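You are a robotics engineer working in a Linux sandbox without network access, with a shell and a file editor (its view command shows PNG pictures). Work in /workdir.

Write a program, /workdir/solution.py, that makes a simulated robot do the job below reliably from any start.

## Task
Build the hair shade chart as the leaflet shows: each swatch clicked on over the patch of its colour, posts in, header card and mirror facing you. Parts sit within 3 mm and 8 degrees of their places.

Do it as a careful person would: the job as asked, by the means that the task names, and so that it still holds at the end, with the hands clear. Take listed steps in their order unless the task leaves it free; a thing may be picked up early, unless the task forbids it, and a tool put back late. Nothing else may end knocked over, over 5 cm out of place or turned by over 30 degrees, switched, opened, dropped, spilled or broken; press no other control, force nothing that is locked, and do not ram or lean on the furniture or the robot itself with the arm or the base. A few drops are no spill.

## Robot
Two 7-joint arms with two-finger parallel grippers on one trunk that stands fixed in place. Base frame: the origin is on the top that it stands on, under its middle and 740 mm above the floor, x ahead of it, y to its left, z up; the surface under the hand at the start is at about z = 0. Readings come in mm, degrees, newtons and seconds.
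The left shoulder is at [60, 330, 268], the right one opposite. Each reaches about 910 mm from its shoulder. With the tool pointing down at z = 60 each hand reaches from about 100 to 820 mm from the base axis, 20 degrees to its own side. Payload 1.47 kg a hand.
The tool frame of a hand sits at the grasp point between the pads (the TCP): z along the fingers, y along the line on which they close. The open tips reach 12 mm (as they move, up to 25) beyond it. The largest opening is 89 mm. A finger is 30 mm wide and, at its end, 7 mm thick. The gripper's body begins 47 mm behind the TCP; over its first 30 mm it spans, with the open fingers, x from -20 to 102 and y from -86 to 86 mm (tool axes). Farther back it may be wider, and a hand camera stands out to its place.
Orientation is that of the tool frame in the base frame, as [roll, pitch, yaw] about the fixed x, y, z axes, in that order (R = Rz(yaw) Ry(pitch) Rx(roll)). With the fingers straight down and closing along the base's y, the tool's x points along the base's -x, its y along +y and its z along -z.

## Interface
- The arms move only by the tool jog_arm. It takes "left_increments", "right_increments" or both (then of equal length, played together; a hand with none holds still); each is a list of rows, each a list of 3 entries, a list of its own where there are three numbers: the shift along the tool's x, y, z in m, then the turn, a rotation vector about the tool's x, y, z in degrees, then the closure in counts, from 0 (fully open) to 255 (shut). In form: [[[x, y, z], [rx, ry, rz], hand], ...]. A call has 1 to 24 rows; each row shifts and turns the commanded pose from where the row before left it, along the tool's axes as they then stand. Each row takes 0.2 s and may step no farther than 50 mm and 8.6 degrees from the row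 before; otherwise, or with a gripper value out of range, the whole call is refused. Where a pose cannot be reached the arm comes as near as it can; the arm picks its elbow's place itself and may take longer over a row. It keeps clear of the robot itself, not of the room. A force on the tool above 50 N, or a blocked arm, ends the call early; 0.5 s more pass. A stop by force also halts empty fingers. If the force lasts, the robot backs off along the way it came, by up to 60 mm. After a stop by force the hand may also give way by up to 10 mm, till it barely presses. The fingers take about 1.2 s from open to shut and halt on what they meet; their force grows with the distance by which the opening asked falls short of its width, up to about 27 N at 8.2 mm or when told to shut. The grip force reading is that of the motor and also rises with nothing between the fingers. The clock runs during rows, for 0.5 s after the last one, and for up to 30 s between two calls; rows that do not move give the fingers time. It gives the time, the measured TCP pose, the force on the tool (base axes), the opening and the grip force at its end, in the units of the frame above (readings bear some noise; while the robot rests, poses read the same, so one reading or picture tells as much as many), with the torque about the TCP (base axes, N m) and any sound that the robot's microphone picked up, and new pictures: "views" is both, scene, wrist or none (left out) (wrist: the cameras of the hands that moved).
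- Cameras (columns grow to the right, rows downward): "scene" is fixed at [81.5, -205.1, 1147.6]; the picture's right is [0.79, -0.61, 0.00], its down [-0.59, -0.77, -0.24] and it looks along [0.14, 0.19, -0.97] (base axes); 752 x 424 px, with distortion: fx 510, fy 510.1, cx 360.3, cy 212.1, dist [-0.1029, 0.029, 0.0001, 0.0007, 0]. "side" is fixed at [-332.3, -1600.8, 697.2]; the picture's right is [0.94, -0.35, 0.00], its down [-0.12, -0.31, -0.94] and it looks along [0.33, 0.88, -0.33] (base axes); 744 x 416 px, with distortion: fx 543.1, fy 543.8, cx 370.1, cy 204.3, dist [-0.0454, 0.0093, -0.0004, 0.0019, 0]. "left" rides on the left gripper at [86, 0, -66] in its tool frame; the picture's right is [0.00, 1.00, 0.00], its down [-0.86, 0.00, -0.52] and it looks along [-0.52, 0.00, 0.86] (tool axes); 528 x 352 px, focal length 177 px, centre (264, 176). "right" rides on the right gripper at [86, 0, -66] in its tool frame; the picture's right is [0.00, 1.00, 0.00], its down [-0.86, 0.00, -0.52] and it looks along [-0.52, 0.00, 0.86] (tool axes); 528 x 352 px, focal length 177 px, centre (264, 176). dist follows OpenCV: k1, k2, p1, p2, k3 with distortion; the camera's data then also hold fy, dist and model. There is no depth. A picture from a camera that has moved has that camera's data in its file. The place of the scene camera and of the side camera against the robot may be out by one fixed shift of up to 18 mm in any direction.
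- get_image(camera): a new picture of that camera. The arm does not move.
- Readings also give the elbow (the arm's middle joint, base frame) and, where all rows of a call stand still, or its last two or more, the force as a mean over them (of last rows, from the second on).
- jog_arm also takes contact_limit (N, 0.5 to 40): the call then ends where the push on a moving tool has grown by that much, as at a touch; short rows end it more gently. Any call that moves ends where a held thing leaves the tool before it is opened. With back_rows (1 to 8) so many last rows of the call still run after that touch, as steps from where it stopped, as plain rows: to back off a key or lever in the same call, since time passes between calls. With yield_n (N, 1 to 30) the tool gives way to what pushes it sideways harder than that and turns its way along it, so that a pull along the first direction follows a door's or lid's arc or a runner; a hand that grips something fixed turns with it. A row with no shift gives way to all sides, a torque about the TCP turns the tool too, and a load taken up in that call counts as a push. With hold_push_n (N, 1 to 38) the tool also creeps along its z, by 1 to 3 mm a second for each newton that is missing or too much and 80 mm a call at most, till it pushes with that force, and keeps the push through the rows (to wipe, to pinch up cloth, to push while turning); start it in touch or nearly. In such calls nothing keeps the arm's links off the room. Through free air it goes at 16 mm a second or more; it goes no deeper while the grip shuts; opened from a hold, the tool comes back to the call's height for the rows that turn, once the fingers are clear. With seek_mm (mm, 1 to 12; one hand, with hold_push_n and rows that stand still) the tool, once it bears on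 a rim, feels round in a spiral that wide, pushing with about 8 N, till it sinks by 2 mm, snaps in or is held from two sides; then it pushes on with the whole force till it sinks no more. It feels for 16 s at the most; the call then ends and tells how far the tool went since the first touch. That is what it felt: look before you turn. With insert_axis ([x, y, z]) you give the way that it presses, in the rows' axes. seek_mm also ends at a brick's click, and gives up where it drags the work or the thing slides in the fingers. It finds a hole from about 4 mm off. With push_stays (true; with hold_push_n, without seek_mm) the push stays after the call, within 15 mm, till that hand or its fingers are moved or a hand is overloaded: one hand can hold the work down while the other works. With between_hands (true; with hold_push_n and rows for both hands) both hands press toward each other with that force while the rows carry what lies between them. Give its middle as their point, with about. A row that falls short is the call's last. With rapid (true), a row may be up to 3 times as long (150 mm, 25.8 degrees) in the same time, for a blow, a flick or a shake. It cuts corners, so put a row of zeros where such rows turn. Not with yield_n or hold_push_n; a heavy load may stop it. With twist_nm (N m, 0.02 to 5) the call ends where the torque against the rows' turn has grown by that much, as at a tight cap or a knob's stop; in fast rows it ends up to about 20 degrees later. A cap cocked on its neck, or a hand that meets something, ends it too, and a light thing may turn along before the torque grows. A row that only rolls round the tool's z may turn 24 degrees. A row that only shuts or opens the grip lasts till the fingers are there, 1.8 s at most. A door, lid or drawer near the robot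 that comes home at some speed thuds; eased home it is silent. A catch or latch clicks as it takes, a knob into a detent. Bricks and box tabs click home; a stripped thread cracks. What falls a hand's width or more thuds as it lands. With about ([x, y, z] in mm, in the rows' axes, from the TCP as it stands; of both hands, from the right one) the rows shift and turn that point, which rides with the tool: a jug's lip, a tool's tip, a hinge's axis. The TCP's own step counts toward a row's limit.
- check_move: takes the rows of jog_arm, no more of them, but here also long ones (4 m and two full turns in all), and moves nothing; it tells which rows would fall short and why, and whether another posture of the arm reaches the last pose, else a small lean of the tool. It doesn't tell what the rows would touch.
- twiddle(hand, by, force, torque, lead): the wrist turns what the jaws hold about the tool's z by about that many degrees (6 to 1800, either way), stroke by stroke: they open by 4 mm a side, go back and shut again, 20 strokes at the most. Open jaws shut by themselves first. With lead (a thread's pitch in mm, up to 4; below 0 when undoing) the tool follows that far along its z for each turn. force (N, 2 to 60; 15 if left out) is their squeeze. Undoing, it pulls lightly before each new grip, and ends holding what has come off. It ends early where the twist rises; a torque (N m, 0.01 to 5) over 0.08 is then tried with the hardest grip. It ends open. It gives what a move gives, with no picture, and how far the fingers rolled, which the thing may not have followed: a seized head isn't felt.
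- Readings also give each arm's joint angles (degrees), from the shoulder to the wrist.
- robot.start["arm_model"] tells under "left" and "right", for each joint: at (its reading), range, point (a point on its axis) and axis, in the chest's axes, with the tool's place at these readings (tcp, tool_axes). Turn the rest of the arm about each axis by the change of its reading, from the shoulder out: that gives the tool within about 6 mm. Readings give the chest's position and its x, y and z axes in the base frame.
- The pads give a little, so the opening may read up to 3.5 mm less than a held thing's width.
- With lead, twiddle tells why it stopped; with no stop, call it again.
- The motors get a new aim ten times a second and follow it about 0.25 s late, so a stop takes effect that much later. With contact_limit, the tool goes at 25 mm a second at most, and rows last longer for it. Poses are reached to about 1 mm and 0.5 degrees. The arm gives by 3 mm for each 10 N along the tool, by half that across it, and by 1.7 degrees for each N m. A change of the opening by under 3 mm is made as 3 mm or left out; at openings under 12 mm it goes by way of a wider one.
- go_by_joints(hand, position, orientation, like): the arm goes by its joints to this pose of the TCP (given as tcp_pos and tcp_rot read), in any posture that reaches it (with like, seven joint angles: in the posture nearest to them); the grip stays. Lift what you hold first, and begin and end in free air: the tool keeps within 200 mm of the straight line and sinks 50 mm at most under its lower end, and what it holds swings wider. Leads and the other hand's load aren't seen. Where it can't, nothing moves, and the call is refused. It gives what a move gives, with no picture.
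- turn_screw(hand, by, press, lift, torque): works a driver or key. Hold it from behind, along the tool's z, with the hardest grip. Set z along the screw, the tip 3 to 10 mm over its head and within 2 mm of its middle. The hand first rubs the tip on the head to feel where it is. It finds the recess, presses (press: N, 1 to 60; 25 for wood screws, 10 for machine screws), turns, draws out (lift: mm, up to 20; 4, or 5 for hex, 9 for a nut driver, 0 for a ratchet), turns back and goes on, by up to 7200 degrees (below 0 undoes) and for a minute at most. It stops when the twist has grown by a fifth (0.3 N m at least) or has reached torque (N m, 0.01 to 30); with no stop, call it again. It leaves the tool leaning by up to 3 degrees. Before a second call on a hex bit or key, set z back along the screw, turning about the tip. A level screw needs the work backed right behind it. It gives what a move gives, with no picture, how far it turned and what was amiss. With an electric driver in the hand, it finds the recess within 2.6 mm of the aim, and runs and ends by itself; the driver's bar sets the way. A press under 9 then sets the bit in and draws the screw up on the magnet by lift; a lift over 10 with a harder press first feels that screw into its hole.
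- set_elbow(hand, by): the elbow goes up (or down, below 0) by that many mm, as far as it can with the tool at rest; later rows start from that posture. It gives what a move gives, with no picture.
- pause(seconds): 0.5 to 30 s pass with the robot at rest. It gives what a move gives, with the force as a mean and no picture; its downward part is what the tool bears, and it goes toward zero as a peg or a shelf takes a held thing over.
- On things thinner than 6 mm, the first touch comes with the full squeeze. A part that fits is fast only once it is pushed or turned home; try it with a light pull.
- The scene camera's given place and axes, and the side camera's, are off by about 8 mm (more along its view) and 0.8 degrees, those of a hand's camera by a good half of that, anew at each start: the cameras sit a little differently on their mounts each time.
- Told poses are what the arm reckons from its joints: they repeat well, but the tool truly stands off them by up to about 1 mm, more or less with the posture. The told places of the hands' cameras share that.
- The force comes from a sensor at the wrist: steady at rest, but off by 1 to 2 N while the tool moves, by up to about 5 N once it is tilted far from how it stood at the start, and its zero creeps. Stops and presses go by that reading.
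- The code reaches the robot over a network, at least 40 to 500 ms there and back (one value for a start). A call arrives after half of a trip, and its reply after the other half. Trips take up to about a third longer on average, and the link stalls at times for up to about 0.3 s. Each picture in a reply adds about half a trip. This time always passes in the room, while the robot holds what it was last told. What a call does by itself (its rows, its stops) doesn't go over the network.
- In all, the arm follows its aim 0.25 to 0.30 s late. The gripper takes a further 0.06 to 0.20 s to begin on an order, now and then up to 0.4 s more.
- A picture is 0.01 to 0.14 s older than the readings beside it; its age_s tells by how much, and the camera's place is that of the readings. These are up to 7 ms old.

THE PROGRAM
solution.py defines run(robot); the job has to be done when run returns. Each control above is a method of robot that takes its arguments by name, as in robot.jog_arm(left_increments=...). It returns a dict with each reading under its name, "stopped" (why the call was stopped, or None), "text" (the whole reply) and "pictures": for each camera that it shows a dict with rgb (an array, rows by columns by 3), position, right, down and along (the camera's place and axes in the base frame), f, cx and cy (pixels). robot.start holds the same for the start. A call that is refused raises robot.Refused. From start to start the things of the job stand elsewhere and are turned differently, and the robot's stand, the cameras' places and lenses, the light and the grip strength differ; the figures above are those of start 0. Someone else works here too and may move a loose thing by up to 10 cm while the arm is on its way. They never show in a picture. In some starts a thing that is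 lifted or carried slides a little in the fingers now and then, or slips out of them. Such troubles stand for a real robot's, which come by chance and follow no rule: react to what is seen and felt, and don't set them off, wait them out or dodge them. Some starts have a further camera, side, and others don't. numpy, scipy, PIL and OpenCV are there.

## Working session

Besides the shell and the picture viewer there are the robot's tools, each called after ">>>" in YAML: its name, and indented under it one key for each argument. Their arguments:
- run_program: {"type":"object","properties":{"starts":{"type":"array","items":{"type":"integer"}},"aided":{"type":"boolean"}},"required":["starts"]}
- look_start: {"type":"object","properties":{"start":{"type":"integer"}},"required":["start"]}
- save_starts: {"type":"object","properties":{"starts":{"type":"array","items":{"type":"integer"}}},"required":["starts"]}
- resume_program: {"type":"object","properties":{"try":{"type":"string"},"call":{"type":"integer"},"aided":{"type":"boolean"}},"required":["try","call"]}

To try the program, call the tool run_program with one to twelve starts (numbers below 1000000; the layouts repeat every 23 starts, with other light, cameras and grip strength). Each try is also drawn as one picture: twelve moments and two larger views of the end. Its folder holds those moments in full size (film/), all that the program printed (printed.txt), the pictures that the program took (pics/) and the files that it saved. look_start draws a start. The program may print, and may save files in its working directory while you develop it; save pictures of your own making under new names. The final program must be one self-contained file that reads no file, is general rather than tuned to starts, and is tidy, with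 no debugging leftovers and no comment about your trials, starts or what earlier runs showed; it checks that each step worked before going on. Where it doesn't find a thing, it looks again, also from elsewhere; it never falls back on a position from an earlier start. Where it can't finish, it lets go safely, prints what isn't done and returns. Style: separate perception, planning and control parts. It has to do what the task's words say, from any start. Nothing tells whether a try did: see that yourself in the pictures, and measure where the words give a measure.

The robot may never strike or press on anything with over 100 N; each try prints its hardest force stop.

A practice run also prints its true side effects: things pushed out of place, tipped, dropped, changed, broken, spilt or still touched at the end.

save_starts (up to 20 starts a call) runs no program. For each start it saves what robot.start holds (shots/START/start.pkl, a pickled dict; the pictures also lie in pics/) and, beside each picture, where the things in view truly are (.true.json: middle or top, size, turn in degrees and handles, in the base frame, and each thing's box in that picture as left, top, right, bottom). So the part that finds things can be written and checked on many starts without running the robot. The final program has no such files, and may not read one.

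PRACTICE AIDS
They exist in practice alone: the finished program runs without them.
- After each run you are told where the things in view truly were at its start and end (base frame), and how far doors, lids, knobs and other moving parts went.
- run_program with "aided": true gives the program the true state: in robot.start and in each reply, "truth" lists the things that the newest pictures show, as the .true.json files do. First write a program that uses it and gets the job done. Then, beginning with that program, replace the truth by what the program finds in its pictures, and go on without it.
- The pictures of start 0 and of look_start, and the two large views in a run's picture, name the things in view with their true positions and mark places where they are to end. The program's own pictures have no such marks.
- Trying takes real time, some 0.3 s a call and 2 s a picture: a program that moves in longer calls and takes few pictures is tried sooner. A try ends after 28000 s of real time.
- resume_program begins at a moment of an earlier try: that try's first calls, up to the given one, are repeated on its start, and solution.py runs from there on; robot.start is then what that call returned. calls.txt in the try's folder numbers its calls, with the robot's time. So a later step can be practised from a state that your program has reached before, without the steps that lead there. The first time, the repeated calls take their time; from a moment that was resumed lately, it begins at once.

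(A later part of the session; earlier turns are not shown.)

```bash
cd /workdir && sed -n 1567,1950p solution.py
```

```text
# =============================================================================
# Control
# =============================================================================


class Trouble(Exception):
    """A step did not work out; what it was after may be tried again."""


class Hand:
    """Moves one arm and reads its sensors."""

    WIDTHS, COUNTS = (0, 4.8, 15.6, 26.4, 36.4, 54.4, 71.6, OPEN), (255, 240, 210, 180, 150, 100, 50, 0)

    def __init__(self, rig, arm):
        self.rig, self.arm, self.side = rig, arm, arm.side
        self.closure = 0
        self.camera_error = np.eye(4)
        self.aim = self.pose  # the pose that the arm was last told

    def reading(self, name):
        return np.array(self.rig.reply[f'{self.side}_{name}'], float)

    @property
    def pose(self):
        pose = shift(*self.reading('tcp_pos'))
        pose[:3, :3] = Rotation.from_euler('xyz', self.reading('tcp_rot'), degrees=True).as_matrix()
        return pose

    def go_by_joints(self, posture):
        """Go straight by the joints; tells whether the robot took the call."""
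        goal = self.arm.tool(posture[None])[0]
        angles = Rotation.from_matrix(goal[:3, :3]).as_euler('xyz', degrees=True)
        try:
            stopped = self.rig.call('go_by_joints', hand=self.side, position=goal[:3, 3].tolist(),
                                    orientation=angles.tolist(), like=posture.tolist())['stopped']
        except self.rig.robot.Refused:
            return False
        self.aim = self.pose if stopped else goal
        if stopped:
            raise Trouble(f'the {self.side} arm was stopped on its way')
        return True

    def go(self, posture):
        """Go to a posture.

        Where the robot refuses, go part of the way, and the rest by rows; turn back if these fall short.
        """
        for share in (0.5, 0.5, None):
            if self.go_by_joints(posture):
                return
            if share:
                self.go_by_joints(self.arm.posture + share * (posture - self.arm.posture))
        start = self.aim
        steps = int(np.abs(posture - self.arm.posture).sum() / 3) + 2
        if not self.follow(self.arm.tool(np.linspace(self.arm.posture, posture, steps)[1:])):
            self.feel(start)
            raise Trouble(f'the {self.side} arm cannot get to where it should')

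    def jog(self, steps, **options):
        """Play rows of jog_arm, each given as a shift and a rotation vector."""
        rows = [[(step[:3] / 1000).tolist(), step[3:].tolist(), self.closure] for step in steps]
        try:
            return self.rig.call('jog_arm', **{f'{self.side}_increments': rows}, **options)
        except self.rig.robot.Refused as refusal:
            raise Trouble(f'a move of the {self.side} hand was refused') from refusal

    def follow(self, poses, **options):
        """Go through poses that lie close together; tells whether the hand got to the last without being stopped."""
        steps = [untwist(inverse(before) @ after) for before, after in zip([self.aim, *poses], poses)]
        arrived = all(not self.jog(steps[first:first + 24], **options)['stopped'] for first in range(0, len(steps), 24))
        fell_short = any('out of reach' in key for key in self.rig.reply) or apart(self.pose, poses[-1])[0] >= 5
        arrived = arrived and not fell_short
        self.aim = poses[-1] if arrived else self.pose
        return arrived

    def feel(self, goal, stride=30.0, **options):
        """Go straight towards a pose; tells whether the hand got there."""
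        step = untwist(inverse(self.aim) @ goal)
        count = int(max(np.linalg.norm(step[:3]) / stride, np.linalg.norm(step[3:]) / 6)) + 1
        return self.follow([self.aim @ twist(step * (done + 1) / count) for done in range(count)], **options)

    def move(self, goal, stride=30.0, **options):
        if not self.feel(goal, stride, **options):
            raise Trouble(f'the {self.side} hand was stopped')

    def push(self, force, steps, **options):
        """Play rows while pushing straight down, then aim at where the hand stands; gives the last upward force."""
        reply = self.jog(steps, hold_push_n=force, insert_axis=(-self.aim[2, :3]).tolist(), **options)
        reached, self.aim = self.reading('force')[2], self.pose
        if not reply['stopped']:
            self.go_by_joints(self.arm.posture)
        return reached

    def press(self, force, **options):
        return self.push(force, np.zeros((8, 6)), **options)

    def set_opening(self, width):
        closure = int(np.interp(width, self.WIDTHS, self.COUNTS))
        if closure != self.closure:
            self.closure = closure
            self.jog(np.zeros((1, 6)))

    def picture(self):
        shot = self.rig.robot.get_image(camera=self.side)['pictures'][self.side]
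        return self.rig.picture(shot, self)


class Rig:
    """The robot: both hands, and the planner that keeps them clear."""

    def __init__(self, robot, world):
        self.robot, self.reply = robot, robot.start
        self.sounds = ''  # what has been heard since this was last cleared
        arms = [Arm(side, robot.start) for side in ('left', 'right')]
        self.hands = {arm: Hand(self, arm) for arm in arms}
        self.planner = Planner(world, arms)
        self.take(robot.start)

    def take(self, reply):
        self.reply, self.sounds = reply, self.sounds + str(reply.get('heard', ''))
        for arm, hand in self.hands.items():
            arm.posture, arm.opening = hand.reading('joint angles'), float(hand.reading('gripper_width'))
        return reply

    def call(self, name, **arguments):
        return self.take(getattr(self.robot, name)(**arguments))

    def picture(self, shot, hand=None):
        """Make a picture from a shot of a hand's camera, or of a fixed one."""
        spheres = [arm.spheres_now(0, 6 if other is hand else 7) for arm, other in self.hands.items()]
        pieces = [carry(other.pose, corners)
                  for arm, other in self.hands.items() for corners in hand_pieces(arm.opening)]
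        return Picture(shot, hand and hand.side, np.concatenate([MAST, *spheres]), pieces,
                       hand.camera_error if hand else np.eye(4))

    def overview(self):
        return self.picture(self.robot.get_image(camera='scene')['pictures']['scene'])

    def travel(self, plan):
        """Take the steps that a function plans, planning anew where the robot strays; tells whether there was a way."""
        for _ in range(4):
            steps = plan()
            if not steps:
                break
            for done, (arm, posture) in enumerate(steps, 1):
                self.hands[arm].go(posture)
                if done == len(steps):
                    return True
                if self.planner.travel(posture, arm.posture) > 20:
                    break
        return False

    def bring(self, arm, *postures, room=60):
        """Bring an arm to the first of some postures, with room around all of them."""
        if not self.travel(partial(self.planner.moves, arm, postures, room)):
            raise Trouble(f'there is no clear way for the {arm.side} arm')


class Lookout:
    """Moves the hands' cameras about and keeps the world up to date."""

    def __init__(self, rig, world):
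        self.rig, self.planner, self.world = rig, rig.planner, world
        self.missing = []  # parts that were sought in vain
        self.overview = rig.picture(rig.robot.start['pictures']['scene'])  # shows the leaflet where the world has it

    def rise(self):
        """Take the hands straight up, and keep them above everything on the table."""
        self.world.floor = self.world.TALLEST
        for hand in self.rig.hands.values():
            hand.feel(shift(z=max(0, self.world.floor + 40 - hand.pose[2, 3])) @ hand.pose)

    def visit(self, view):
        """A picture from a viewpoint; None if it cannot be reached."""
        hand = self.rig.hands[view.arm]
        try:
            hand.set_opening(OPEN)
            self.rig.bring(view.arm, view.posture, room=120)
        except Trouble:
            return None
        return hand.picture()

    def scan(self, spots=None):
        """Pictures from on high until each spot, by default of the whole table, has been seen from two places."""
        if spots is None:
            spots = grid(np.arange(-150, 900, 35), np.arange(-850, 851, 35), [0])
            spots = spots[cdist(spots, [arm.foot for arm in self.planner.arms]).min(1) < 780]

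        def near(eye):
            return np.linalg.norm(spots[:, :2] - eye[:2], axis=1) < 430

        def gain(view):
            seen = sum((shown * (1 + (np.linalg.norm(eye - view.camera[:3, 3]) < 140)) for eye, shown in covered), 0)
            news = (sights[view] * wanted * np.maximum(2 - seen, 0)).sum()
            return news - self.planner.travel(view.posture, view.arm.posture) / 20

        sights = {view: self.planner.in_sight(view, spots) & near(view.camera[:3, 3])
                  for view in self.planner.high_viewpoints()}
        pictures, covered = [], []
        while sights and len(pictures) < 14:
            wanted = self.world.inside(spots) > 10
            view = max(sights, key=gain)
            if gain(view) < 15:
                break
            del sights[view]
            picture = self.visit(view)
            if picture:
                self.world.widen(picture)
                pictures.append(picture)
                covered.append((picture.eye, picture.shows(picture.project(spots)) & near(picture.eye)))
        return pictures

    def look_at(self, points, count, arms=None, distances=(230, 300), slants=(15, 35), front=None):
        """Pictures of some points from directions that differ as much as they can; from the front, if one is given."""
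        def merit(view):
            novelty = min([apart(view.camera, picture.pose)[1] for picture in pictures] + [120])
            return novelty - self.planner.travel(view.posture, view.arm.posture) / 4 - view.camera[2, 3] / 10

        views, pictures = self.planner.viewpoints_on(points, arms or self.planner.arms, distances, slants), []
        if front is not None:
            views = [view for view in views if unit(view.camera[:3, 3] - points.mean(0)) @ front > 0.35] or views
        for _ in range(count + 3):
            if views and len(pictures) < count:
                view = max(views, key=merit)
                views.remove(view)
                pictures += filter(None, [self.visit(view)])
        return pictures

    def calibrate(self, pictures):
        """Find how each camera sits on its hand, and correct the pictures and the board's pose."""
        board, steps = self.world.board, []
        for hand in self.rig.hands.values():
            own = [picture for picture in pictures if picture.side == hand.side]
            error, pose, met = calibrate(board.pose, own)
            if met > 0.7:
                hand.camera_error = error
                steps.append(untwist(inverse(board.pose) @ pose))
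                for picture in own:
                    picture.mount(error)
        if steps:
            board.pose = board.pose @ twist(np.mean(steps, 0))

    def find_furniture(self, pictures):
        """Start the world anew with the board, the leaflet, and the rack with the card."""
        world = self.world
        pose = find_board(world, pictures)
        if pose is None:
            raise Trouble('the board was not found')
        world.board = Thing('board', BOARD, pose)
        world.things = [world.board]
        self.calibrate(pictures)
        for name, solid in (('leaflet', LEAFLET), ('rack', RACK)):
            pose = find_large(world, pictures, solid)
            if pose is None:
                raise Trouble(f'the {name} was not found')
            world.things.append(Thing(name, solid, pose))
        world.leaflet, world.rack = world.things[1:]
        pose = find_racked_card(world, pictures)
        if pose is None:
            raise Trouble('the header card was not found')
        world.things.append(Thing('header card', CARD, pose))

    def survey(self):
        """Find everything on the table; gives the pictures that were taken."""
        world, start = self.world, self.rig.robot.start['pictures']
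        pictures = [self.rig.picture(start[hand.side], hand) for hand in self.rig.hands.values()]
        for picture in pictures + [self.overview]:
            world.widen(picture)
        self.rise()
        for attempts_left in (2, 1, 0):
            pictures += self.scan()
            try:
                self.find_furniture(pictures)
            except Trouble:
                if attempts_left:
                    continue
                raise
            parts = find_parts(world, pictures)
            if len(parts) == sum(PART_COUNTS.values()):
                break
        world.things += parts
        world.things += find_clutter(world, pictures)
        world.floor = 0
        spots = carry(world.board.pose, [(*patch, BOARD_TOP) for patch in PATCHES + POST_SOCKETS])
        for arm in self.planner.arms:
            pictures += self.look_at(spots, 3, [arm])
        self.calibrate(pictures)
        for part in parts:
            part.pose = refine(part.solid, part.pose, pictures, reaches=FINE, others=world.besides(part))[0]
            part.colour = colour_of(part.solid, part.pose, pictures)
        return pictures

    def study(self, points, **options):
        """Three pictures of some points, registered to the board."""
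        pictures = self.look_at(points, 3, **options)
        for picture in pictures:
            register(self.world, picture)
        return pictures

    def look_around(self, place, reach, distances):
        """Pictures of the table around a place."""
        spots = place * [1, 1, 0] + grid((-reach, 0, reach), (-reach, 0, reach), [10])
        return self.study(spots, distances=distances)

    def locate(self, part, lost):
        """Seek a part around its last place, then everywhere; gives its pose, or None, and the pictures.

        A faint find counts where the part was before, or if both searches make it.
        Other parts whose places turn out to be empty are added to the lost ones.
        """
        world, guess, faint = self.world, replace(part), []
        for around in (carry(part.pose, part.solid.middle), None):
            pictures = self.scan() if around is None else self.look_around(around, 90, (280, 350))
            for closer in (False, True):
                lost += world.missed_in(pictures)
                world.things = world.besides(*lost)
                guess.pose, met = find_stray(world, pictures, guess, around)
                needed = 0.6 if alike(guess.pose, part.pose, 4, 8) else 0.68 if closer else 0.8
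                if met > needed and (closer or not guess.fallen):
                    return guess.pose, pictures
                if not closer:
                    around = carry(guess.pose, part.solid.middle)
                    pictures = self.look_around(around, 40, (190, 240)) + pictures[:3]
            faint += [guess.pose] * bool(met > 0.5)
        return guess.pose if len(faint) == 2 and alike(*faint, 4, 8) else None, pictures

    def locate_card(self):
        """Seek the card in its rack and at the posts; gives its pose, or None, and the pictures."""
        world = self.world
        for slot, find in ((world.rack.pose @ CARD_SLOT, find_racked_card),
                           (world.board.pose @ CARD_SEAT, find_dropped_card)):
            pictures = self.study(carry(slot, CARD.corners), distances=(300, 380), slants=(35, 50), front=-slot[:3, 1])
            pose = find(world, pictures)
            if pose is not None:
                break
        return pose, pictures

    def leaflet_moved(self):
        """Whether the fixed camera no longer shows the leaflet where it was."""
        leaflet, now = self.world.leaflet, self.rig.overview()
        same = sameness(leaflet, self.overview, now)
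        if same > 0.7:
            self.overview = max(self.overview, now, key=lambda picture: in_view(leaflet, picture).sum())
        return same < 0.3

    def locate_leaflet(self):
        """Find the leaflet again from on high."""
        world, leaflet = self.world, self.world.leaflet
        self.rise()
        world.things.remove(leaflet)
        pose = find_large(world, self.scan(), LEAFLET)
        leaflet.pose = leaflet.pose if pose is None else pose
        world.things.append(leaflet)
        world.floor, self.overview = 0, self.rig.overview()

    def search(self, lost):
        """Find loose parts again; those that are not found are dropped from the world."""
        world, lost = self.world, list(lost)
        world.things, world.floor = world.besides(*lost), POST_HEIGHT + 25
        while lost:
            part = lost[0]
            pose, pictures = self.locate_card() if part.solid is CARD else self.locate(part, lost)
            if pose is not None and part.solid is SWATCH and pose[2, 2] > 0.8:
                colour = colour_of(SWATCH, pose, pictures)
                part = min((other for other in lost + self.missing if other.solid is SWATCH),
                           key=lambda other: np.linalg.norm((other.colour - colour) * [0.3, 1, 1]))
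            lost, self.missing = ([other for other in parts if other is not part] for parts in (lost, self.missing))
            part.pose, part.seen, part.fitted = part.pose if pose is None else pose, pose, False
            (self.missing if pose is None else world.things).append(part)
        world.floor = 0

    def confirm(self, part, picture):
        """Check in a close picture that a part and its neighbours are still where they were, else find them."""
        world, pose = self.world, part.pose
        lost = world.missed_in([picture])
        if part.solid is CARD:
            pose = refine(CARD, pose, [picture], (2, 1, 0, 2, 0, 0.5), FINE, pose, world.besides(part))[0]
        elif picture.shows(picture.project(part.corners)).mean() > 0.6:
            turns = (0, 90) if part.solid is POST and not part.fallen else (0,)
            others = world.before(part, [picture]) if part.fallen else world.besides(part)
            pose, met = best_turn(part.solid, pose, [picture], turns, others=others)
            lost += [part] * bool(met < (0.4 if part.fallen else 0.55) and part not in lost)
        if lost:
```

```bash
cd /workdir && sed -n 1950,2301p solution.py
```

```text
        if lost:
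            self.search(lost)
            return False
        part.pose, planned = pose, part.pose
        return alike(pose, planned, 6, 8)

    def inspect(self, parts):
        """Look at fitted parts from several sides, and find again those that do not sit in their places."""
        pictures = self.study(np.concatenate([part.corners for part in parts]), distances=(300, 380))
        self.search([part for part in parts if not sits(self.world, part, pictures)])


class Fitter:
    """Picks parts up and fits them to the board."""

    TOUCH = 5.0  # the force in N that counts as meeting something

    def __init__(self, rig, world, lookout):
        self.rig, self.planner, self.world, self.lookout = rig, rig.planner, world, lookout
        self.hand = self.part = self.grip = None  # the hand at work, if any, and what it is after
        self.held = None  # the part's pose in the tool frame

    # ---- handling

    def approach(self, part, transfer):
        """Bring the fingers down to a part; tells whether things stood as the plan has them."""
        hand, grip = self.rig.hands[transfer.arm], transfer.grip
        hand.set_opening(grip.opening)
        self.rig.bring(hand.arm, *transfer.pick.postures[::2], room=100)
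        if not part.fitted and not self.lookout.confirm(part, hand.picture()):
            return False
        self.hand, self.part, self.grip, self.held, self.rig.sounds = hand, part, grip, inverse(grip.tool), ''
        part.pose = part.pose @ grip.skew
        hand.move(grip.hover(part.pose))
        goal = grip.hover(part.pose, 0 if grip.width else 4)
        arrived = hand.feel(goal, contact_limit=self.TOUCH) or (part.fallen and alike(hand.pose, goal, 4, 5))
        if self.lookout.leaflet_moved():
            self.let_go()
            self.lookout.locate_leaflet()
            return False
        if not arrived:
            raise Trouble(f'the fingers met something on their way to the {part.name}')
        return True

    def lift(self):
        """Shut the fingers, check that they have the part, and raise it."""
        hand, part = self.hand, self.part
        hand.set_opening(0)
        if abs(hand.arm.opening - self.grip.width) > self.grip.tolerance:
            raise Trouble(f'the fingers did not close on the {part.name}')
        self.world.things.remove(part)
        hand.arm.load = load_of(part.solid, self.held)
        self.bring_part(shift(z=LIFTS[part.solid]) @ hand.aim @ self.held, stride=15)

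    def holds(self):
        return self.hand.arm.load is not None and self.hand.arm.opening > 0.6 * self.grip.width

    def listen(self):
        """Note whether the part was heard to snap on, and not to pop off again since."""
        self.part.clicked = self.rig.sounds.rfind('snap') > self.rig.sounds.rfind('pop')

    def check_hold(self):
        self.part.pose = self.hand.pose @ self.held
        self.listen()
        if not self.holds():
            raise Trouble(f'the {self.part.name} slipped out')

    def bring_part(self, pose, **options):
        """Move the held part straight to a pose; tells whether it got there untouched."""
        arrived = self.hand.feel(pose @ inverse(self.held), **options)
        self.check_hold()
        return arrived

    def set_down(self):
        """Lower the held part until it rests on something; a touch high above the table has to be felt twice."""
        pose = self.hand.aim @ self.held
        goal = shift(z=-2 - carry(pose, self.part.solid.corners)[:, 2].min()) @ pose
        self.bring_part(goal, contact_limit=3)
        if self.part.corners[:, 2].min() > 5:
            self.bring_part(goal, contact_limit=3)

    def let_go(self):
        """Open the fingers and back away from the part."""
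        hand, part, grip = self.hand, self.part, self.grip
        hand.set_opening(max(grip.release, hand.arm.opening))
        if part not in self.world.things:
            self.world.things.append(part)
        hand.arm.load = self.hand = None
        hand.feel(shift(*(grip.hover(part.pose) - grip.hover(part.pose, 0))[:3, 3]) @ hand.aim)
        self.listen()

    def give_up(self, transfer):
        """After a trouble, put back what the hand holds and get it clear."""
        if self.hand:
            self.part.pose = self.hand.pose @ self.held
            with suppress(Trouble):
                self.check_hold()
                rise = transfer.goal[2, 3] + LIFTS[self.part.solid] - self.part.pose[2, 3]
                self.bring_part(shift(z=max(0, rise)) @ self.part.pose)
                self.rig.bring(transfer.arm, *transfer.pick.postures[::-2])
            with suppress(Trouble):
                self.check_hold()
                self.set_down()
            self.let_go()

    def drag(self, goal):
        """Press on the part with the fingertips and draw it along."""
        hand, part, start = self.hand, self.part, self.part.pose
        hand.feel(shift(z=-9) @ hand.aim, stride=2, contact_limit=3)
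        hand.push(5, np.tile(np.r_[(goal - start)[:3, 3] @ hand.aim[:3, :3], 0, 0, 0] / 20, (20, 1)))
        part.pose = hand.pose @ self.held
        self.let_go()
        self.lookout.search([part])
        if alike(part.pose, start, 5, 5):
            raise Trouble(f'the {part.name} did not follow the fingers')

    # ---- sighting

    def post_watcher(self):
        """Bring the free hand to where its camera sees the held part from the side; None if it cannot get there."""
        busy, part = self.hand.arm, self.part
        arm, closing = self.planner.other(busy), self.hand.pose[:3, 1]
        spots = carry(part.pose, part.solid.corners * [1, 1, 0.5])
        views = self.planner.viewpoints_on(spots, [arm], (200, 270, 340), (45, 60))

        def merit(view):
            sight = view.camera[:3, 3] - part.pose[:3, 3]
            return abs(unit(sight) @ closing) - np.linalg.norm(sight) / 800

        self.rig.hands[arm].set_opening(OPEN)
        for view in sorted(views, key=merit, reverse=True):
            room = self.planner.room(busy, [busy.posture], [view.posture]).min()
            if room > 45 and self.rig.travel(partial(self.planner.route, arm, view.posture)):
                return self.rig.hands[arm]
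        return None

    def sight(self, watcher=None):
        """Measure how the held part stands to the board; tells whether it showed well."""
        part, pictures = self.part, [hand.picture() for hand in (self.hand, watcher) if hand]
        tool = [register(self.world, picture, part) for picture in pictures][0] @ self.hand.pose
        pose, met = fit_in_hand(part.solid, tool @ inverse(self.grip.tool), tool, pictures)
        if met > 0.5:
            part.pose, self.held = pose, inverse(self.hand.pose) @ pose
        return met > 0.6

    def allow_for_slide(self, goal):
        """Go above the goal in a posture that suits the way the part has come to sit in the fingers."""
        arm, self.grip = self.hand.arm, copy(self.grip)
        self.grip.tool, arm.load = inverse(self.held), load_of(self.part.solid, self.held)
        place = Errand(self.planner, self.part).reach(arm, self.grip, goal, self.grip.release)
        if place is None:
            raise Trouble(f'the {self.part.name} has slid too far in the fingers')
        self.rig.bring(arm, *place.postures[::-2])
        self.check_hold()

    # ---- fitting

    def insert(self, goal, attempt):
        """Sight the part above its goal and make attempts, the later ones a little to the side.

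        A swatch is first sighted by its own hand's camera alone.
        """
        if self.part.solid is SWATCH and self.sight() and attempt(goal):
            return
        watcher = None
        for aside in ((0, 0), (0, 0), *circle(1.5, 4)):
            self.bring_part(shift(z=LIFTS[self.part.solid]) @ goal)
            watcher = watcher or self.post_watcher()
            self.sight(watcher)
            if not alike(self.held, inverse(self.grip.tool), 20, 8):
                self.allow_for_slide(goal)
                watcher = self.post_watcher()
                self.sight(watcher)
            if attempt(goal @ shift(*aside)):
                return
        raise Trouble(f'the {self.part.name} did not go into its place')

    def click_on(self, goal):
        """Lower a swatch onto its peg, feeling for it if need be, and press it home; tells whether it went on."""
        def height():
            self.check_hold()
            return self.part.pose[2, 3] - goal[2, 3]

        self.bring_part(shift(z=PEG_HEIGHT + 2) @ goal, contact_limit=self.TOUCH)
        self.bring_part(shift(z=-1) @ goal, stride=2, contact_limit=self.TOUCH)
        if height() > PEG_HEIGHT / 2:
            self.hand.press(24, seek_mm=4)
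        if height() < PEG_HEIGHT / 2 and not self.part.clicked:
            self.hand.press(24)
        return height() < 1.5 or self.part.clicked

    def press_home(self):
        """Press with the shut fingers on a swatch that sits on its peg but was not heard to click."""
        pressed = abs(self.hand.press(30)) > 22
        self.let_go()
        self.part.clicked = pressed

    def plug_in(self, goal):
        """Lower the foot of a post or of the mirror into its socket; tells whether it went in."""
        self.bring_part(shift(z=BOARD_TOP - SOCKET_FLOOR + 6) @ goal, contact_limit=self.TOUCH)
        self.bring_part(shift(z=-2) @ goal, stride=3, contact_limit=8)
        return self.part.pose[2, 3] < goal[2, 3] + 4

    def lead_in(self, mouth, watcher):
        """Lead the card into the tops of the grooves, one corner after the other; tells whether it went freely."""
        def tipped(along, height, angle):
            return mouth @ shift(along - 108, 0, height) @ turn(y=-angle) @ shift(108)

        for height in (10, 5):
            self.bring_part(tipped(2.5, height, 4), stride=10)
            self.sight(watcher)
        unloaded = self.hand.reading('wrist_torque')
        for step in ((2.5, -4, 4), (2.5, -9, 4), (-3, -9, 4), (-3, -9, 1.2), (-3, -9, 0), (0, -12, 0), (0, -18, 0)):
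            self.bring_part(tipped(*step), stride=4, contact_limit=3)
            if np.linalg.norm(self.hand.reading('wrist_torque') - unloaded) > 0.17:
                self.bring_part(shift(z=mouth[2, 3] + 20 - self.part.pose[2, 3]) @ self.part.pose, stride=10)
                return False
        return True

    def slide_in(self, goal):
        """Bring the card down between the posts."""
        watcher = self.post_watcher()
        if not watcher:
            raise Trouble('no camera can be brought to face the header card')
        if not any(self.lead_in(goal @ shift(z=POST_HEIGHT - GROOVE_FLOOR), watcher) for _ in range(4)):
            raise Trouble('the header card did not go into the grooves')
        self.bring_part(shift(z=3) @ goal, stride=4, contact_limit=8)
        self.bring_part(shift(z=-1) @ goal, stride=2, contact_limit=2)

    def deliver(self, transfer, final):
        """Carry the held part to the goal of a transfer, leave it there and see how it stands."""
        part, upright = self.part, not self.part.fallen
        self.lift()
        self.rig.bring(transfer.arm, *transfer.place.postures[::-2])
        self.check_hold()
        if not final:
            self.set_down()
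        elif part.solid is CARD:
            self.slide_in(transfer.goal)
        else:
            self.insert(transfer.goal, self.click_on if part.solid is SWATCH else self.plug_in)
        part.pose = transfer.goal
        self.let_go()
        if final and part.solid is not CARD:
            picture = self.rig.hands[transfer.arm].picture()
            register(self.world, picture)
            if not sits(self.world, part, [picture]):
                raise Trouble(f'the {part.name} does not sit in its place')
        elif not final and not upright:
            self.lookout.search([part])

    def carry_out(self, part, transfer, goals):
        """Do one planned transfer: a press, a carry or a drag."""
        if not self.approach(part, transfer):
            return
        if part.fitted:
            self.press_home()
        elif transfer.grip.width:
            self.deliver(transfer, any(transfer.goal is goal for goal in goals))
        else:
            self.drag(transfer.goal)

    def fit(self, part, goals):
        """Bring a part to one of its goal poses, trying again after each trouble."""
        failed = []
        if part not in self.world.things:
            self.lookout.search([part])
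        for _ in range(16):
            if part not in self.world.things:
                raise Trouble(f'the {part.name} is lost')
            for goal in goals:
                if alike(part.pose, goal, *((8, 15) if part.clicked else (3, 6))):
                    part.pose, part.fitted = goal, True
            if part.fitted and (part.clicked or part.solid is not SWATCH):
                return
            transfer = Errand(self.planner, part, failed).plan(goals)
            if transfer is None:
                raise Trouble(f'no hand can bring the {part.name} to its place')
            try:
                self.carry_out(part, transfer, goals)
            except Trouble:
                failed.append((transfer.arm, transfer.grip))
                self.give_up(transfer)
                self.lookout.search([part])
        raise Trouble(f'the {part.name} could not be fitted')


# =============================================================================
# The job
# =============================================================================


def list_steps(world, pictures):
    """Each part with the poses in which it may end, in the leaflet's order."""
    board = world.board.pose
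    swatches, posts, cards, mirrors = ([thing for thing in world.things if thing.solid is solid]
                                       for solid in (SWATCH, POST, CARD, MIRROR))
    patches = np.array([colour_at(carry(board, PATCH_SPOTS + [*patch, 0]), pictures) for patch in PATCHES])
    pegs = pair_colours(np.array([swatch.colour for swatch in swatches]), patches)
    steps = []
    for peg, swatch in sorted(zip(pegs, swatches), key=itemgetter(0)):
        swatch.name = f'swatch for patch {peg + 1}'
        steps.append((swatch, [board @ shift(*PEGS[peg], BOARD_TOP)]))
    posts.sort(key=lambda post: carry(inverse(board), post.pose[:3, 3])[0])
    steps += [(post, [board @ shift(*socket, SOCKET_FLOOR) @ turn(z=yaw) for yaw in (0, 180)])
              for post, socket in zip(posts, POST_SOCKETS)]
    steps += [(card, [board @ CARD_SEAT]) for card in cards]
    return steps + [(mirror, [board @ shift(*MIRROR_SOCKET, SOCKET_FLOOR)]) for mirror in mirrors]


def build(fitter, steps):
    """Fit the parts that are not yet in their places, going on past those that fail; look them over, and mend once."""
    parts = [part for part, _ in steps]
    for _ in range(2):
        for part, goals in steps:
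            posts_in = sum(other.fitted for other in parts if other.solid is POST) == len(POST_SOCKETS)
            if not part.fitted and (posts_in or part.solid is not CARD):
                try:
                    fitter.fit(part, goals)
                except Trouble as trouble:
                    print(f'Trouble: {trouble}.')
        if any(part.fitted for part in parts):
            fitter.lookout.inspect([part for part in parts if part.fitted])
        if all(part.fitted for part in parts):
            return


def list_undone(steps):
    """The names of the parts that are not in their places."""
    undone = [part.name for part, _ in steps if not part.fitted]
    for solid, count in PART_COUNTS.items():
        unseen = count - sum(part.solid is solid for part, _ in steps)
        if unseen:
            undone.append(f'{KINDS[solid][0]} ({unseen} not found)')
    return undone


def run(robot):
    """Survey the table, build the chart in three stages, and say what is left undone."""
    world = World()
    rig = Rig(robot, world)
    lookout = Lookout(rig, world)
    fitter = Fitter(rig, world, lookout)
    try:
        steps = list_steps(world, lookout.survey())
        for stage in ((SWATCH,), (SWATCH, POST), (SWATCH, POST, CARD, MIRROR)):
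            build(fitter, [(part, goals) for part, goals in steps if part.solid in stage])
    except Trouble as trouble:
        print(f'The chart is not built: {trouble}.')
        return
    undone = list_undone(steps)
    print(f'Not fitted: {", ".join(undone)}.' if undone else 'The chart is built.')
```

```bash
cd /workdir && sed -n 925,1250p solution.py
```

```text
CAMERA_MOUNT = shift(86, 0, -66) @ turn(y=-31.1) @ turn(z=90)  # the hand's camera in the tool frame
DOWN = turn(y=180)  # fingers down, closing along y
GAZE = turn(y=-18) @ DOWN @ turn(z=90)  # a camera that has what lies below it clear of the fingers
OPEN = 88.8
ELBOWS = (0, -35, 35, -70, 70)  # angles of the third joint that are tried
FOLDS = ((-45, 0, 125, 0, 100), (-15, 0, 105, 0, 90), (-40, 0, 90, 0, 100))  # joints 2 to 6 of an arm held high
MAST = np.concatenate([beads(*capsule) for capsule in MAST_CAPSULES])


@dataclass(eq=False)
class Viewpoint:
    """A posture of an arm, and the pose that it gives the hand's camera."""
    arm: 'Arm'
    posture: np.ndarray
    camera: np.ndarray


class Arm:
    """The joints and the body of one arm.  Postures are given as rows of seven angles."""

    def __init__(self, side, start):
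        model = start['arm_model'][side]
        chest = shift(*start['chest position'])
        chest[:3, :3] = np.array(start['chest axes']).T
        self.side, self.rest, self.limits = side, np.array(model['at']), np.array(model['range'])
        self.points, self.axes = carry(chest, model['point']), unit(np.array(model['axis']) @ chest[:3, :3].T)
        self.tcp = shift(*model['tcp'])
        self.tcp[:3, :3] = Rotation.from_matrix(np.array(model['tool_axes']).T).as_matrix()
        self.tcp = chest @ self.tcp
        self.spins = np.zeros((7, 4, 4))
        for spin, point, axis in zip(self.spins, self.points, self.axes):
            spin[:3, :3] = np.cross(np.eye(3), axis)
            spin[:3, 3] = np.cross(point, axis)
        self.foot, self.sense = self.points[0] * [1, 1, 0], np.sign(self.axes[0, 2])
        upright = self.frames(np.zeros((1, 7)))[0]
        spheres, links = [], []
        for link, *capsule in ARM_CAPSULES:
            for *centre, radius in beads(*capsule):
                place = self.foot + np.multiply(centre, [1, self.sense, 1])
                spheres.append([*carry(inverse(upright[link]), place), radius])
                links.append(link)
        self.spheres, self.links = np.array(spheres), np.array(links)
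        self.posture, self.opening, self.load = self.rest, OPEN, None  # kept up to date by the control

    def frames(self, postures):
        """How each link has moved from the posture of the arm's model."""
        angles = np.radians(postures - self.rest)[..., None, None]
        steps = np.eye(4) + np.sin(angles) * self.spins + (1 - np.cos(angles)) * (self.spins @ self.spins)
        frames = [np.broadcast_to(np.eye(4), steps[:, 0].shape)]
        for joint in range(7):
            frames.append(frames[-1] @ steps[:, joint])
        return np.stack(frames, 1)

    def tool(self, postures):
        return self.frames(postures)[:, -1] @ self.tcp

    def body(self, postures, opening, load=None):
        """Centres, radii and link numbers of the spheres of the arm, the hand and its load (link 8)."""
        hand = hand_spheres(opening)
        load = np.zeros((0, 4)) if load is None else load
        carried = np.r_[hand, load]
        centres = np.r_[self.spheres[:, :3], carry(self.tcp, carried[:, :3])]
        links = np.r_[self.links, np.full(len(hand), 7), np.full(len(load), 8)]
        frames = self.frames(postures)[:, [*range(8), 7]]
        moved = [centres[links == link] @ frames[:, link, :3, :3].swapaxes(1, 2) + frames[:, link, None, :3, 3]
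                 for link in range(9)]
        return np.concatenate(moved, 1), np.r_[self.spheres[:, 3], carried[:, 3]], links

    def spheres_now(self, first, last):
        """The larger spheres (x, y, z, radius) of some links of the arm as it stands."""
        centres, radii, links = self.body(self.posture[None], self.opening, self.load)
        return np.c_[centres[0], radii][(links >= first) & (links <= last) & ((radii > 5) | (links == 8))]

    def seeds(self, poses, elbow):
        """Postures with the elbow up from which to search for these tool poses."""
        wrist = poses[:, :3, 3] - 250 * poses[:, :3, 2] - self.foot
        postures = np.tile([0.0, 0, elbow, 110, 0, 70, 0], (len(poses), 1))
        postures[:, 0] = self.sense * np.degrees(np.arctan2(wrist[:, 1], wrist[:, 0])) - 0.7 * elbow
        across = np.einsum('nij,ni->nj', self.tool(postures)[:, :3, :3], poses[:, :3, 0])
        roll = np.sign(self.axes[6] @ self.tcp[:3, 2])
        postures[:, 6] = roll * np.degrees(np.arctan2(across[:, 1], across[:, 0]))
        return postures

    def solve(self, poses, seeds):
        """Postures for tool poses with the third joint as in the seeds, and which of them are good."""
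        postures, errors = np.array(seeds, float), np.full(len(poses), np.inf)
        for _ in range(30):
            busy = np.flatnonzero(errors > 0.1)
            if not len(busy):
                break
            frames = self.frames(postures[busy])
            tool, goal = frames[:, -1] @ self.tcp, poses[busy]
            axes = (frames[:, :7, :3, :3] @ self.axes[:, :, None])[..., 0]
            points = (frames[:, :7, :3, :3] @ self.points[:, :, None])[..., 0] + frames[:, :7, :3, 3]
            effect = np.concatenate([np.cross(axes, tool[:, None, :3, 3] - points), 250 * axes], -1)
            effect[:, 2] = 0
            askew = np.cross(tool[:, :3, :3], goal[:, :3, :3], axis=1).sum(2)
            miss = np.c_[goal[:, :3, 3] - tool[:, :3, 3], 125 * askew]
            errors[busy] = np.linalg.norm((goal - tool)[:, :3] * [100, 100, 100, 1], axis=(1, 2))
            damped = effect.swapaxes(1, 2) @ effect + 100 * np.eye(6)
            step = np.degrees(effect @ np.linalg.solve(damped, miss[..., None]))[..., 0]
            postures[busy] += step * 25 / np.maximum(np.abs(step).max(1, keepdims=True), 25)
        postures[:, 6] = (postures[:, 6] + 180) % 360 - 180
        return postures, (errors < 1) & (self.slack(postures) > 10)

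    def slack(self, postures):
        """How many degrees the nearest joint limit is away."""
        return np.minimum(postures - self.limits[:, 0], self.limits[:, 1] - postures).min(-1)

    def dependable(self, postures):
        """Which postures the robot takes as they are given.  Leaning far back, it may choose an elbow of its own."""
        return (self.slack(postures) > 12) & (postures[:, 1] > -46)

    @contextmanager
    def supposed_at(self, posture):
        actual, self.posture = self.posture, posture
        try:
            yield
        finally:
            self.posture = actual


def sphere_gap(points, spheres):
    """The distance of an array of points from the nearest of some spheres (x, y, z, radius)."""
    return (cdist(points.reshape(-1, 3), spheres[:, :3]) - spheres[:, 3]).min(1).reshape(points.shape[:-1])


def way_through(postures):
    return np.concatenate([np.linspace(*ends, 4) for ends in zip(postures, postures[1:])])


class Planner:
    """Finds postures and ways that keep the arms clear of the room and of each other."""

    MARGIN, AMPLE = 12.0, 24.0  # what a hand or its load keeps free in passing: at the least, and where it can

    def __init__(self, world, arms):
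        self.world, self.arms, self.chance = world, arms, np.random.default_rng(0)
        self.trunk = np.concatenate([MAST] + [np.add(ARM_BASE, [*arm.foot, 0]) for arm in arms])

    def other(self, arm):
        return self.arms[arm is self.arms[0]]

    def trunk_gap(self, points):
        return sphere_gap(points, self.trunk)

    def clearances(self, arm, postures, opening, load=None, touched=(), alone=False):
        """In each posture the free distances to the floor, the things, the rest of the robot and the arm itself.

        The fingers and the load may come near the touched things, if any, and then
        near the floor too, and the load near the trunk.  When alone, the other arm
        counts as parked away.
        """
        centres, radii, links = arm.body(postures, opening, load)
        fine = (links == 8) | (radii < 6)
        radii = radii + np.where(links < 7, 10, np.where(fine, 0, 3))
        moving, inner, outer = links >= 3, links <= 2, links >= 5
        lenient = fine & bool(touched)
        to_floor = (centres[..., 2] - radii)[:, moving & ~lenient] - self.world.floor
        to_things = np.hstack([self.world.gap(centres[:, chosen], ignore) - radii[chosen]
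                               for chosen, ignore in ((lenient, touched), (moving & ~lenient, ()))])
        other = self.other(arm)
        fixed = np.r_[self.trunk, other.spheres_now(0, 1), other.spheres_now(2, 0 if alone else 8) + [0, 0, 0, 15]]
        to_robot = sphere_gap(centres[:, moving], fixed)
        to_robot -= radii[moving] + np.where(links[moving] == 8, -15 * bool(touched), 6)
        to_own = (np.linalg.norm(centres[:, outer, None] - centres[:, None, inner], axis=-1) - radii[inner]).min(2)
        return np.stack([gaps.min(1) for gaps in (to_floor, to_things, to_robot, to_own - radii[outer] + 8)], 1)

    def clearance(self, *arguments, **options):
        return self.clearances(*arguments, **options).min(1)

    def free_postures(self, arm, poses):
        """For poses of the open hand: the plainest postures that leave the other arm room, and which have one."""
        found, done = np.zeros((len(poses), 7)), np.zeros(len(poses), bool)
        near = np.linalg.norm(poses[:, :3, 3] - 150 * poses[:, :3, 2] - arm.points[1], axis=1) < 800
        for elbow in ELBOWS:
            left = np.flatnonzero(near & ~done)
            postures, good = arm.solve(poses[left], arm.seeds(poses[left], elbow))
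            if good.any():
                centres, radii, _ = arm.body(postures[good], OPEN)
                from_shoulder = (np.linalg.norm(centres - self.other(arm).points[1], axis=-1) - radii).min(1)
                clear = self.clearance(arm, postures[good], OPEN, alone=True)
                good[good] = (clear > self.MARGIN) & (from_shoulder > 120)
            found[left[good]], done[left[good]] = postures[good], True
        return found, done

    @staticmethod
    def travel(first, second):
        return np.linalg.norm((first - second) * [1, 1, 0.7, 0.7, 0.4, 0.4, 0.3], axis=-1)

    def passable(self, arm, first, second, margin):
        """Whether the straight way by the joints is clear; near its ends it need only get no tighter."""
        postures = np.linspace(first, second, int(self.travel(first, second)) + 3)
        clear = self.clearances(arm, postures, arm.opening, arm.load)
        gone = np.r_[0, np.linalg.norm(np.diff(arm.tool(postures)[:, :3, 3], axis=0), axis=1).cumsum()][:, None]
        needed = np.minimum(margin, np.minimum(clear[0] + 0.1 * gone, clear[-1] + 0.1 * (gone[-1] - gone)))
        return (clear > needed - 2).all()

    def route(self, arm, goal):
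        """Easy steps (arm, posture) that lead an arm to a goal; None if there are none."""
        if self.clearance(arm, goal[None], arm.opening, arm.load)[0] < -6:
            return None
        ends = np.array([arm.posture, goal])
        offsets = [(0, 0, rise) for rise in (50, 110, 200, 300)] + [(x, y, 60) for x, y in circle(60, 6)]
        beside, good = arm.solve(np.array([shift(*offset) @ tool for offset in offsets for tool in arm.tool(ends)]),
                                 np.tile(ends, (len(offsets), 1)))
        folded = [np.r_[turned, shape, ends[:, 6].mean()] for turned in np.linspace(*ends[:, 0], 3) for shape in FOLDS]
        stops = np.r_[beside[good], folded]
        scattered = self.chance.normal(stops[self.chance.integers(len(stops), size=120)], (30, 20, 25, 20, 20, 20, 20))
        way = (self.shortest_way(arm, ends, stops, self.AMPLE) or self.shortest_way(arm, ends, stops, self.MARGIN)
               or self.shortest_way(arm, ends, np.r_[stops, scattered], self.MARGIN))
        return way and [(arm, posture) for step in zip(way, way[1:]) for posture in self.split(arm, *step)]

    def shortest_way(self, arm, ends, stops, margin):
        """A list of postures from one end to the other by way of some of the stops; None if none is found."""
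        stops = np.r_[ends, stops[arm.dependable(stops) & (self.clearance(arm, stops, arm.opening, arm.load) > margin)]]
        costs, tried = self.travel(stops[:, None], stops) + 20, set()
        while len(tried) < 200:
            lengths, before = dijkstra(costs, indices=0, return_predecessors=True)
            if np.isinf(lengths[1]):
                break
            way = [1]
            while way[0]:
                way.insert(0, before[way[0]])
            for step in zip(way, way[1:]):
                if step not in tried:
                    tried.add(step)
                    if not self.passable(arm, *stops[list(step)], margin):
                        costs[step] = costs[step[::-1]] = np.inf
                        break
            else:
                return list(stops[way])
        return None

    def split(self, arm, first, second):
        """Halve a step until the tool stays near its straight line."""
        path = arm.tool(np.linspace(first, second, 9))[:, :3, 3]
        bulge = np.linalg.norm(path - np.linspace(path[0], path[-1], 9), axis=1).max()
        if bulge < 130 and path[:, 2].min() > path[[0, -1], 2].min() - 30:
            return [second]
        middle = (first + second) / 2
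        return self.split(arm, first, middle) + self.split(arm, middle, second)

    def room(self, arm, postures, others):
        """How far the spheres of the other arm, in each of its postures, stay from an arm in all of its own."""
        centres, radii, _ = arm.body(np.asarray(postures), OPEN, arm.load)
        other_centres, other_radii, links = self.other(arm).body(np.asarray(others), OPEN)
        big, other_big = radii > 6, (links >= 2) & (other_radii > 6)
        swept = np.c_[centres[:, big].reshape(-1, 3), np.tile(radii[big], len(postures))]
        return sphere_gap(other_centres[:, other_big], swept) - other_radii[other_big]

    def parkings(self, arm):
        """Postures in which an arm can wait, held high."""
        parkings = np.array([np.r_[turned, shape, 0] for turned in range(-150, 91, 20) for shape in FOLDS])
        return parkings[self.clearance(arm, parkings, OPEN, arm.load, alone=True) > self.MARGIN]

    def best_parkings(self, idle, postures):
        """Parkings that leave the other arm room in some postures and on its way through them, the best one first."""
        arm, parkings = self.other(idle), self.parkings(idle)
        at_work = self.room(arm, postures, parkings).min(1).clip(max=60)
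        on_way = self.room(arm, way_through([arm.posture, *postures]), parkings).clip(max=220)
        crowding = 30 * np.log(np.exp(-on_way / 30).mean(1))
        return parkings[np.argsort(0.2 * self.travel(parkings, idle.posture) + crowding - 5 * at_work)]

    def ways_to_park(self, arm, parkings):
        """The parkings that an arm can reach, each with the steps that take it there."""
        for parking in parkings:
            steps = [] if self.travel(parking, arm.posture) < 8 else self.route(arm, parking)
            if steps is not None:
                yield parking if steps else arm.posture, steps

    def moves(self, arm, postures, room):
        """Steps that bring an arm to the first of some postures with room around all of them; None if there are none.

        If need be the other arm is parked, and before that this one, where it hems the other in.
        """
        idle = self.other(arm)
        now, on_way, at_work = (self.room(arm, way, [idle.posture]).min()
                                for way in ([arm.posture], way_through([arm.posture, postures[0]]), postures))
        steps = at_work >= room and on_way >= min(now - 5, room) and self.route(arm, postures[0])
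        if steps:
            return steps
        asides = list(self.best_parkings(arm, [idle.posture])[:2])
        for aside, first in self.ways_to_park(arm, asides + [arm.posture] if now < 90 else [arm.posture] + asides):
            with arm.supposed_at(aside):
                for parking, second in self.ways_to_park(idle, [*self.best_parkings(idle, postures)[:4], idle.posture]):
                    with idle.supposed_at(parking):
                        steps = self.route(arm, postures[0])
                    if steps:
                        return first + second + steps
        return None

    def viewpoints(self, cameras, arms):
        """The postures that bring the camera of one of the arms to some of these poses."""
        options = []
        for arm in arms:
            postures, good = self.free_postures(arm, cameras @ inverse(CAMERA_MOUNT))
            options += [Viewpoint(arm, posture, camera) for posture, camera in zip(postures[good], cameras[good])]
        return options

    def high_viewpoints(self):
        """Views down on the table from above everything that stands on it."""
        places = grid(np.arange(-100, 800, 150), np.arange(-750, 751, 150))
        cameras = [flat(x, y, yaw) @ shift(z=420) @ GAZE
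                   for x, y in places[self.world.inside(places) > 60] for yaw in range(0, 360, 60)]
        return self.viewpoints(np.array(cameras), self.arms)

    def viewpoints_on(self, points, arms, distances, slants):
        """Views from all round that show most of what can be seen of some points."""
        cameras = [shift(*points.mean(0)) @ turn(z=yaw) @ turn(y=-slant) @ shift(z=distance) @ GAZE
                   for yaw, distance, slant in grid(range(0, 360, 30), distances, slants)]
        shown = {view: self.in_sight(view, points).sum() for view in self.viewpoints(np.array(cameras), arms)}
        return [view for view in shown if shown[view] > 0.7 * max(shown.values())]

    def in_sight(self, view, points):
        """Which points a viewpoint will show, clear of the fingers, the robot's body and the large things."""
        seen = carry(inverse(view.camera), points)
        across, down = seen[:, :2].T / np.maximum(seen[:, 2], 1)
        centres, radii, links = view.arm.body(view.posture[None], OPEN)
        spheres = np.r_[np.c_[centres[0], radii][links < 7], self.other(view.arm).spheres_now(0, 1), MAST]
        eye = view.camera[:3, 3]
        framed = (np.abs(across) < 1.4) & (down > -0.92) & (down < 0.12)
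        return framed & ~blocked(eye, unit(points - eye), spheres) & ~self.world.hides(eye, points)
```

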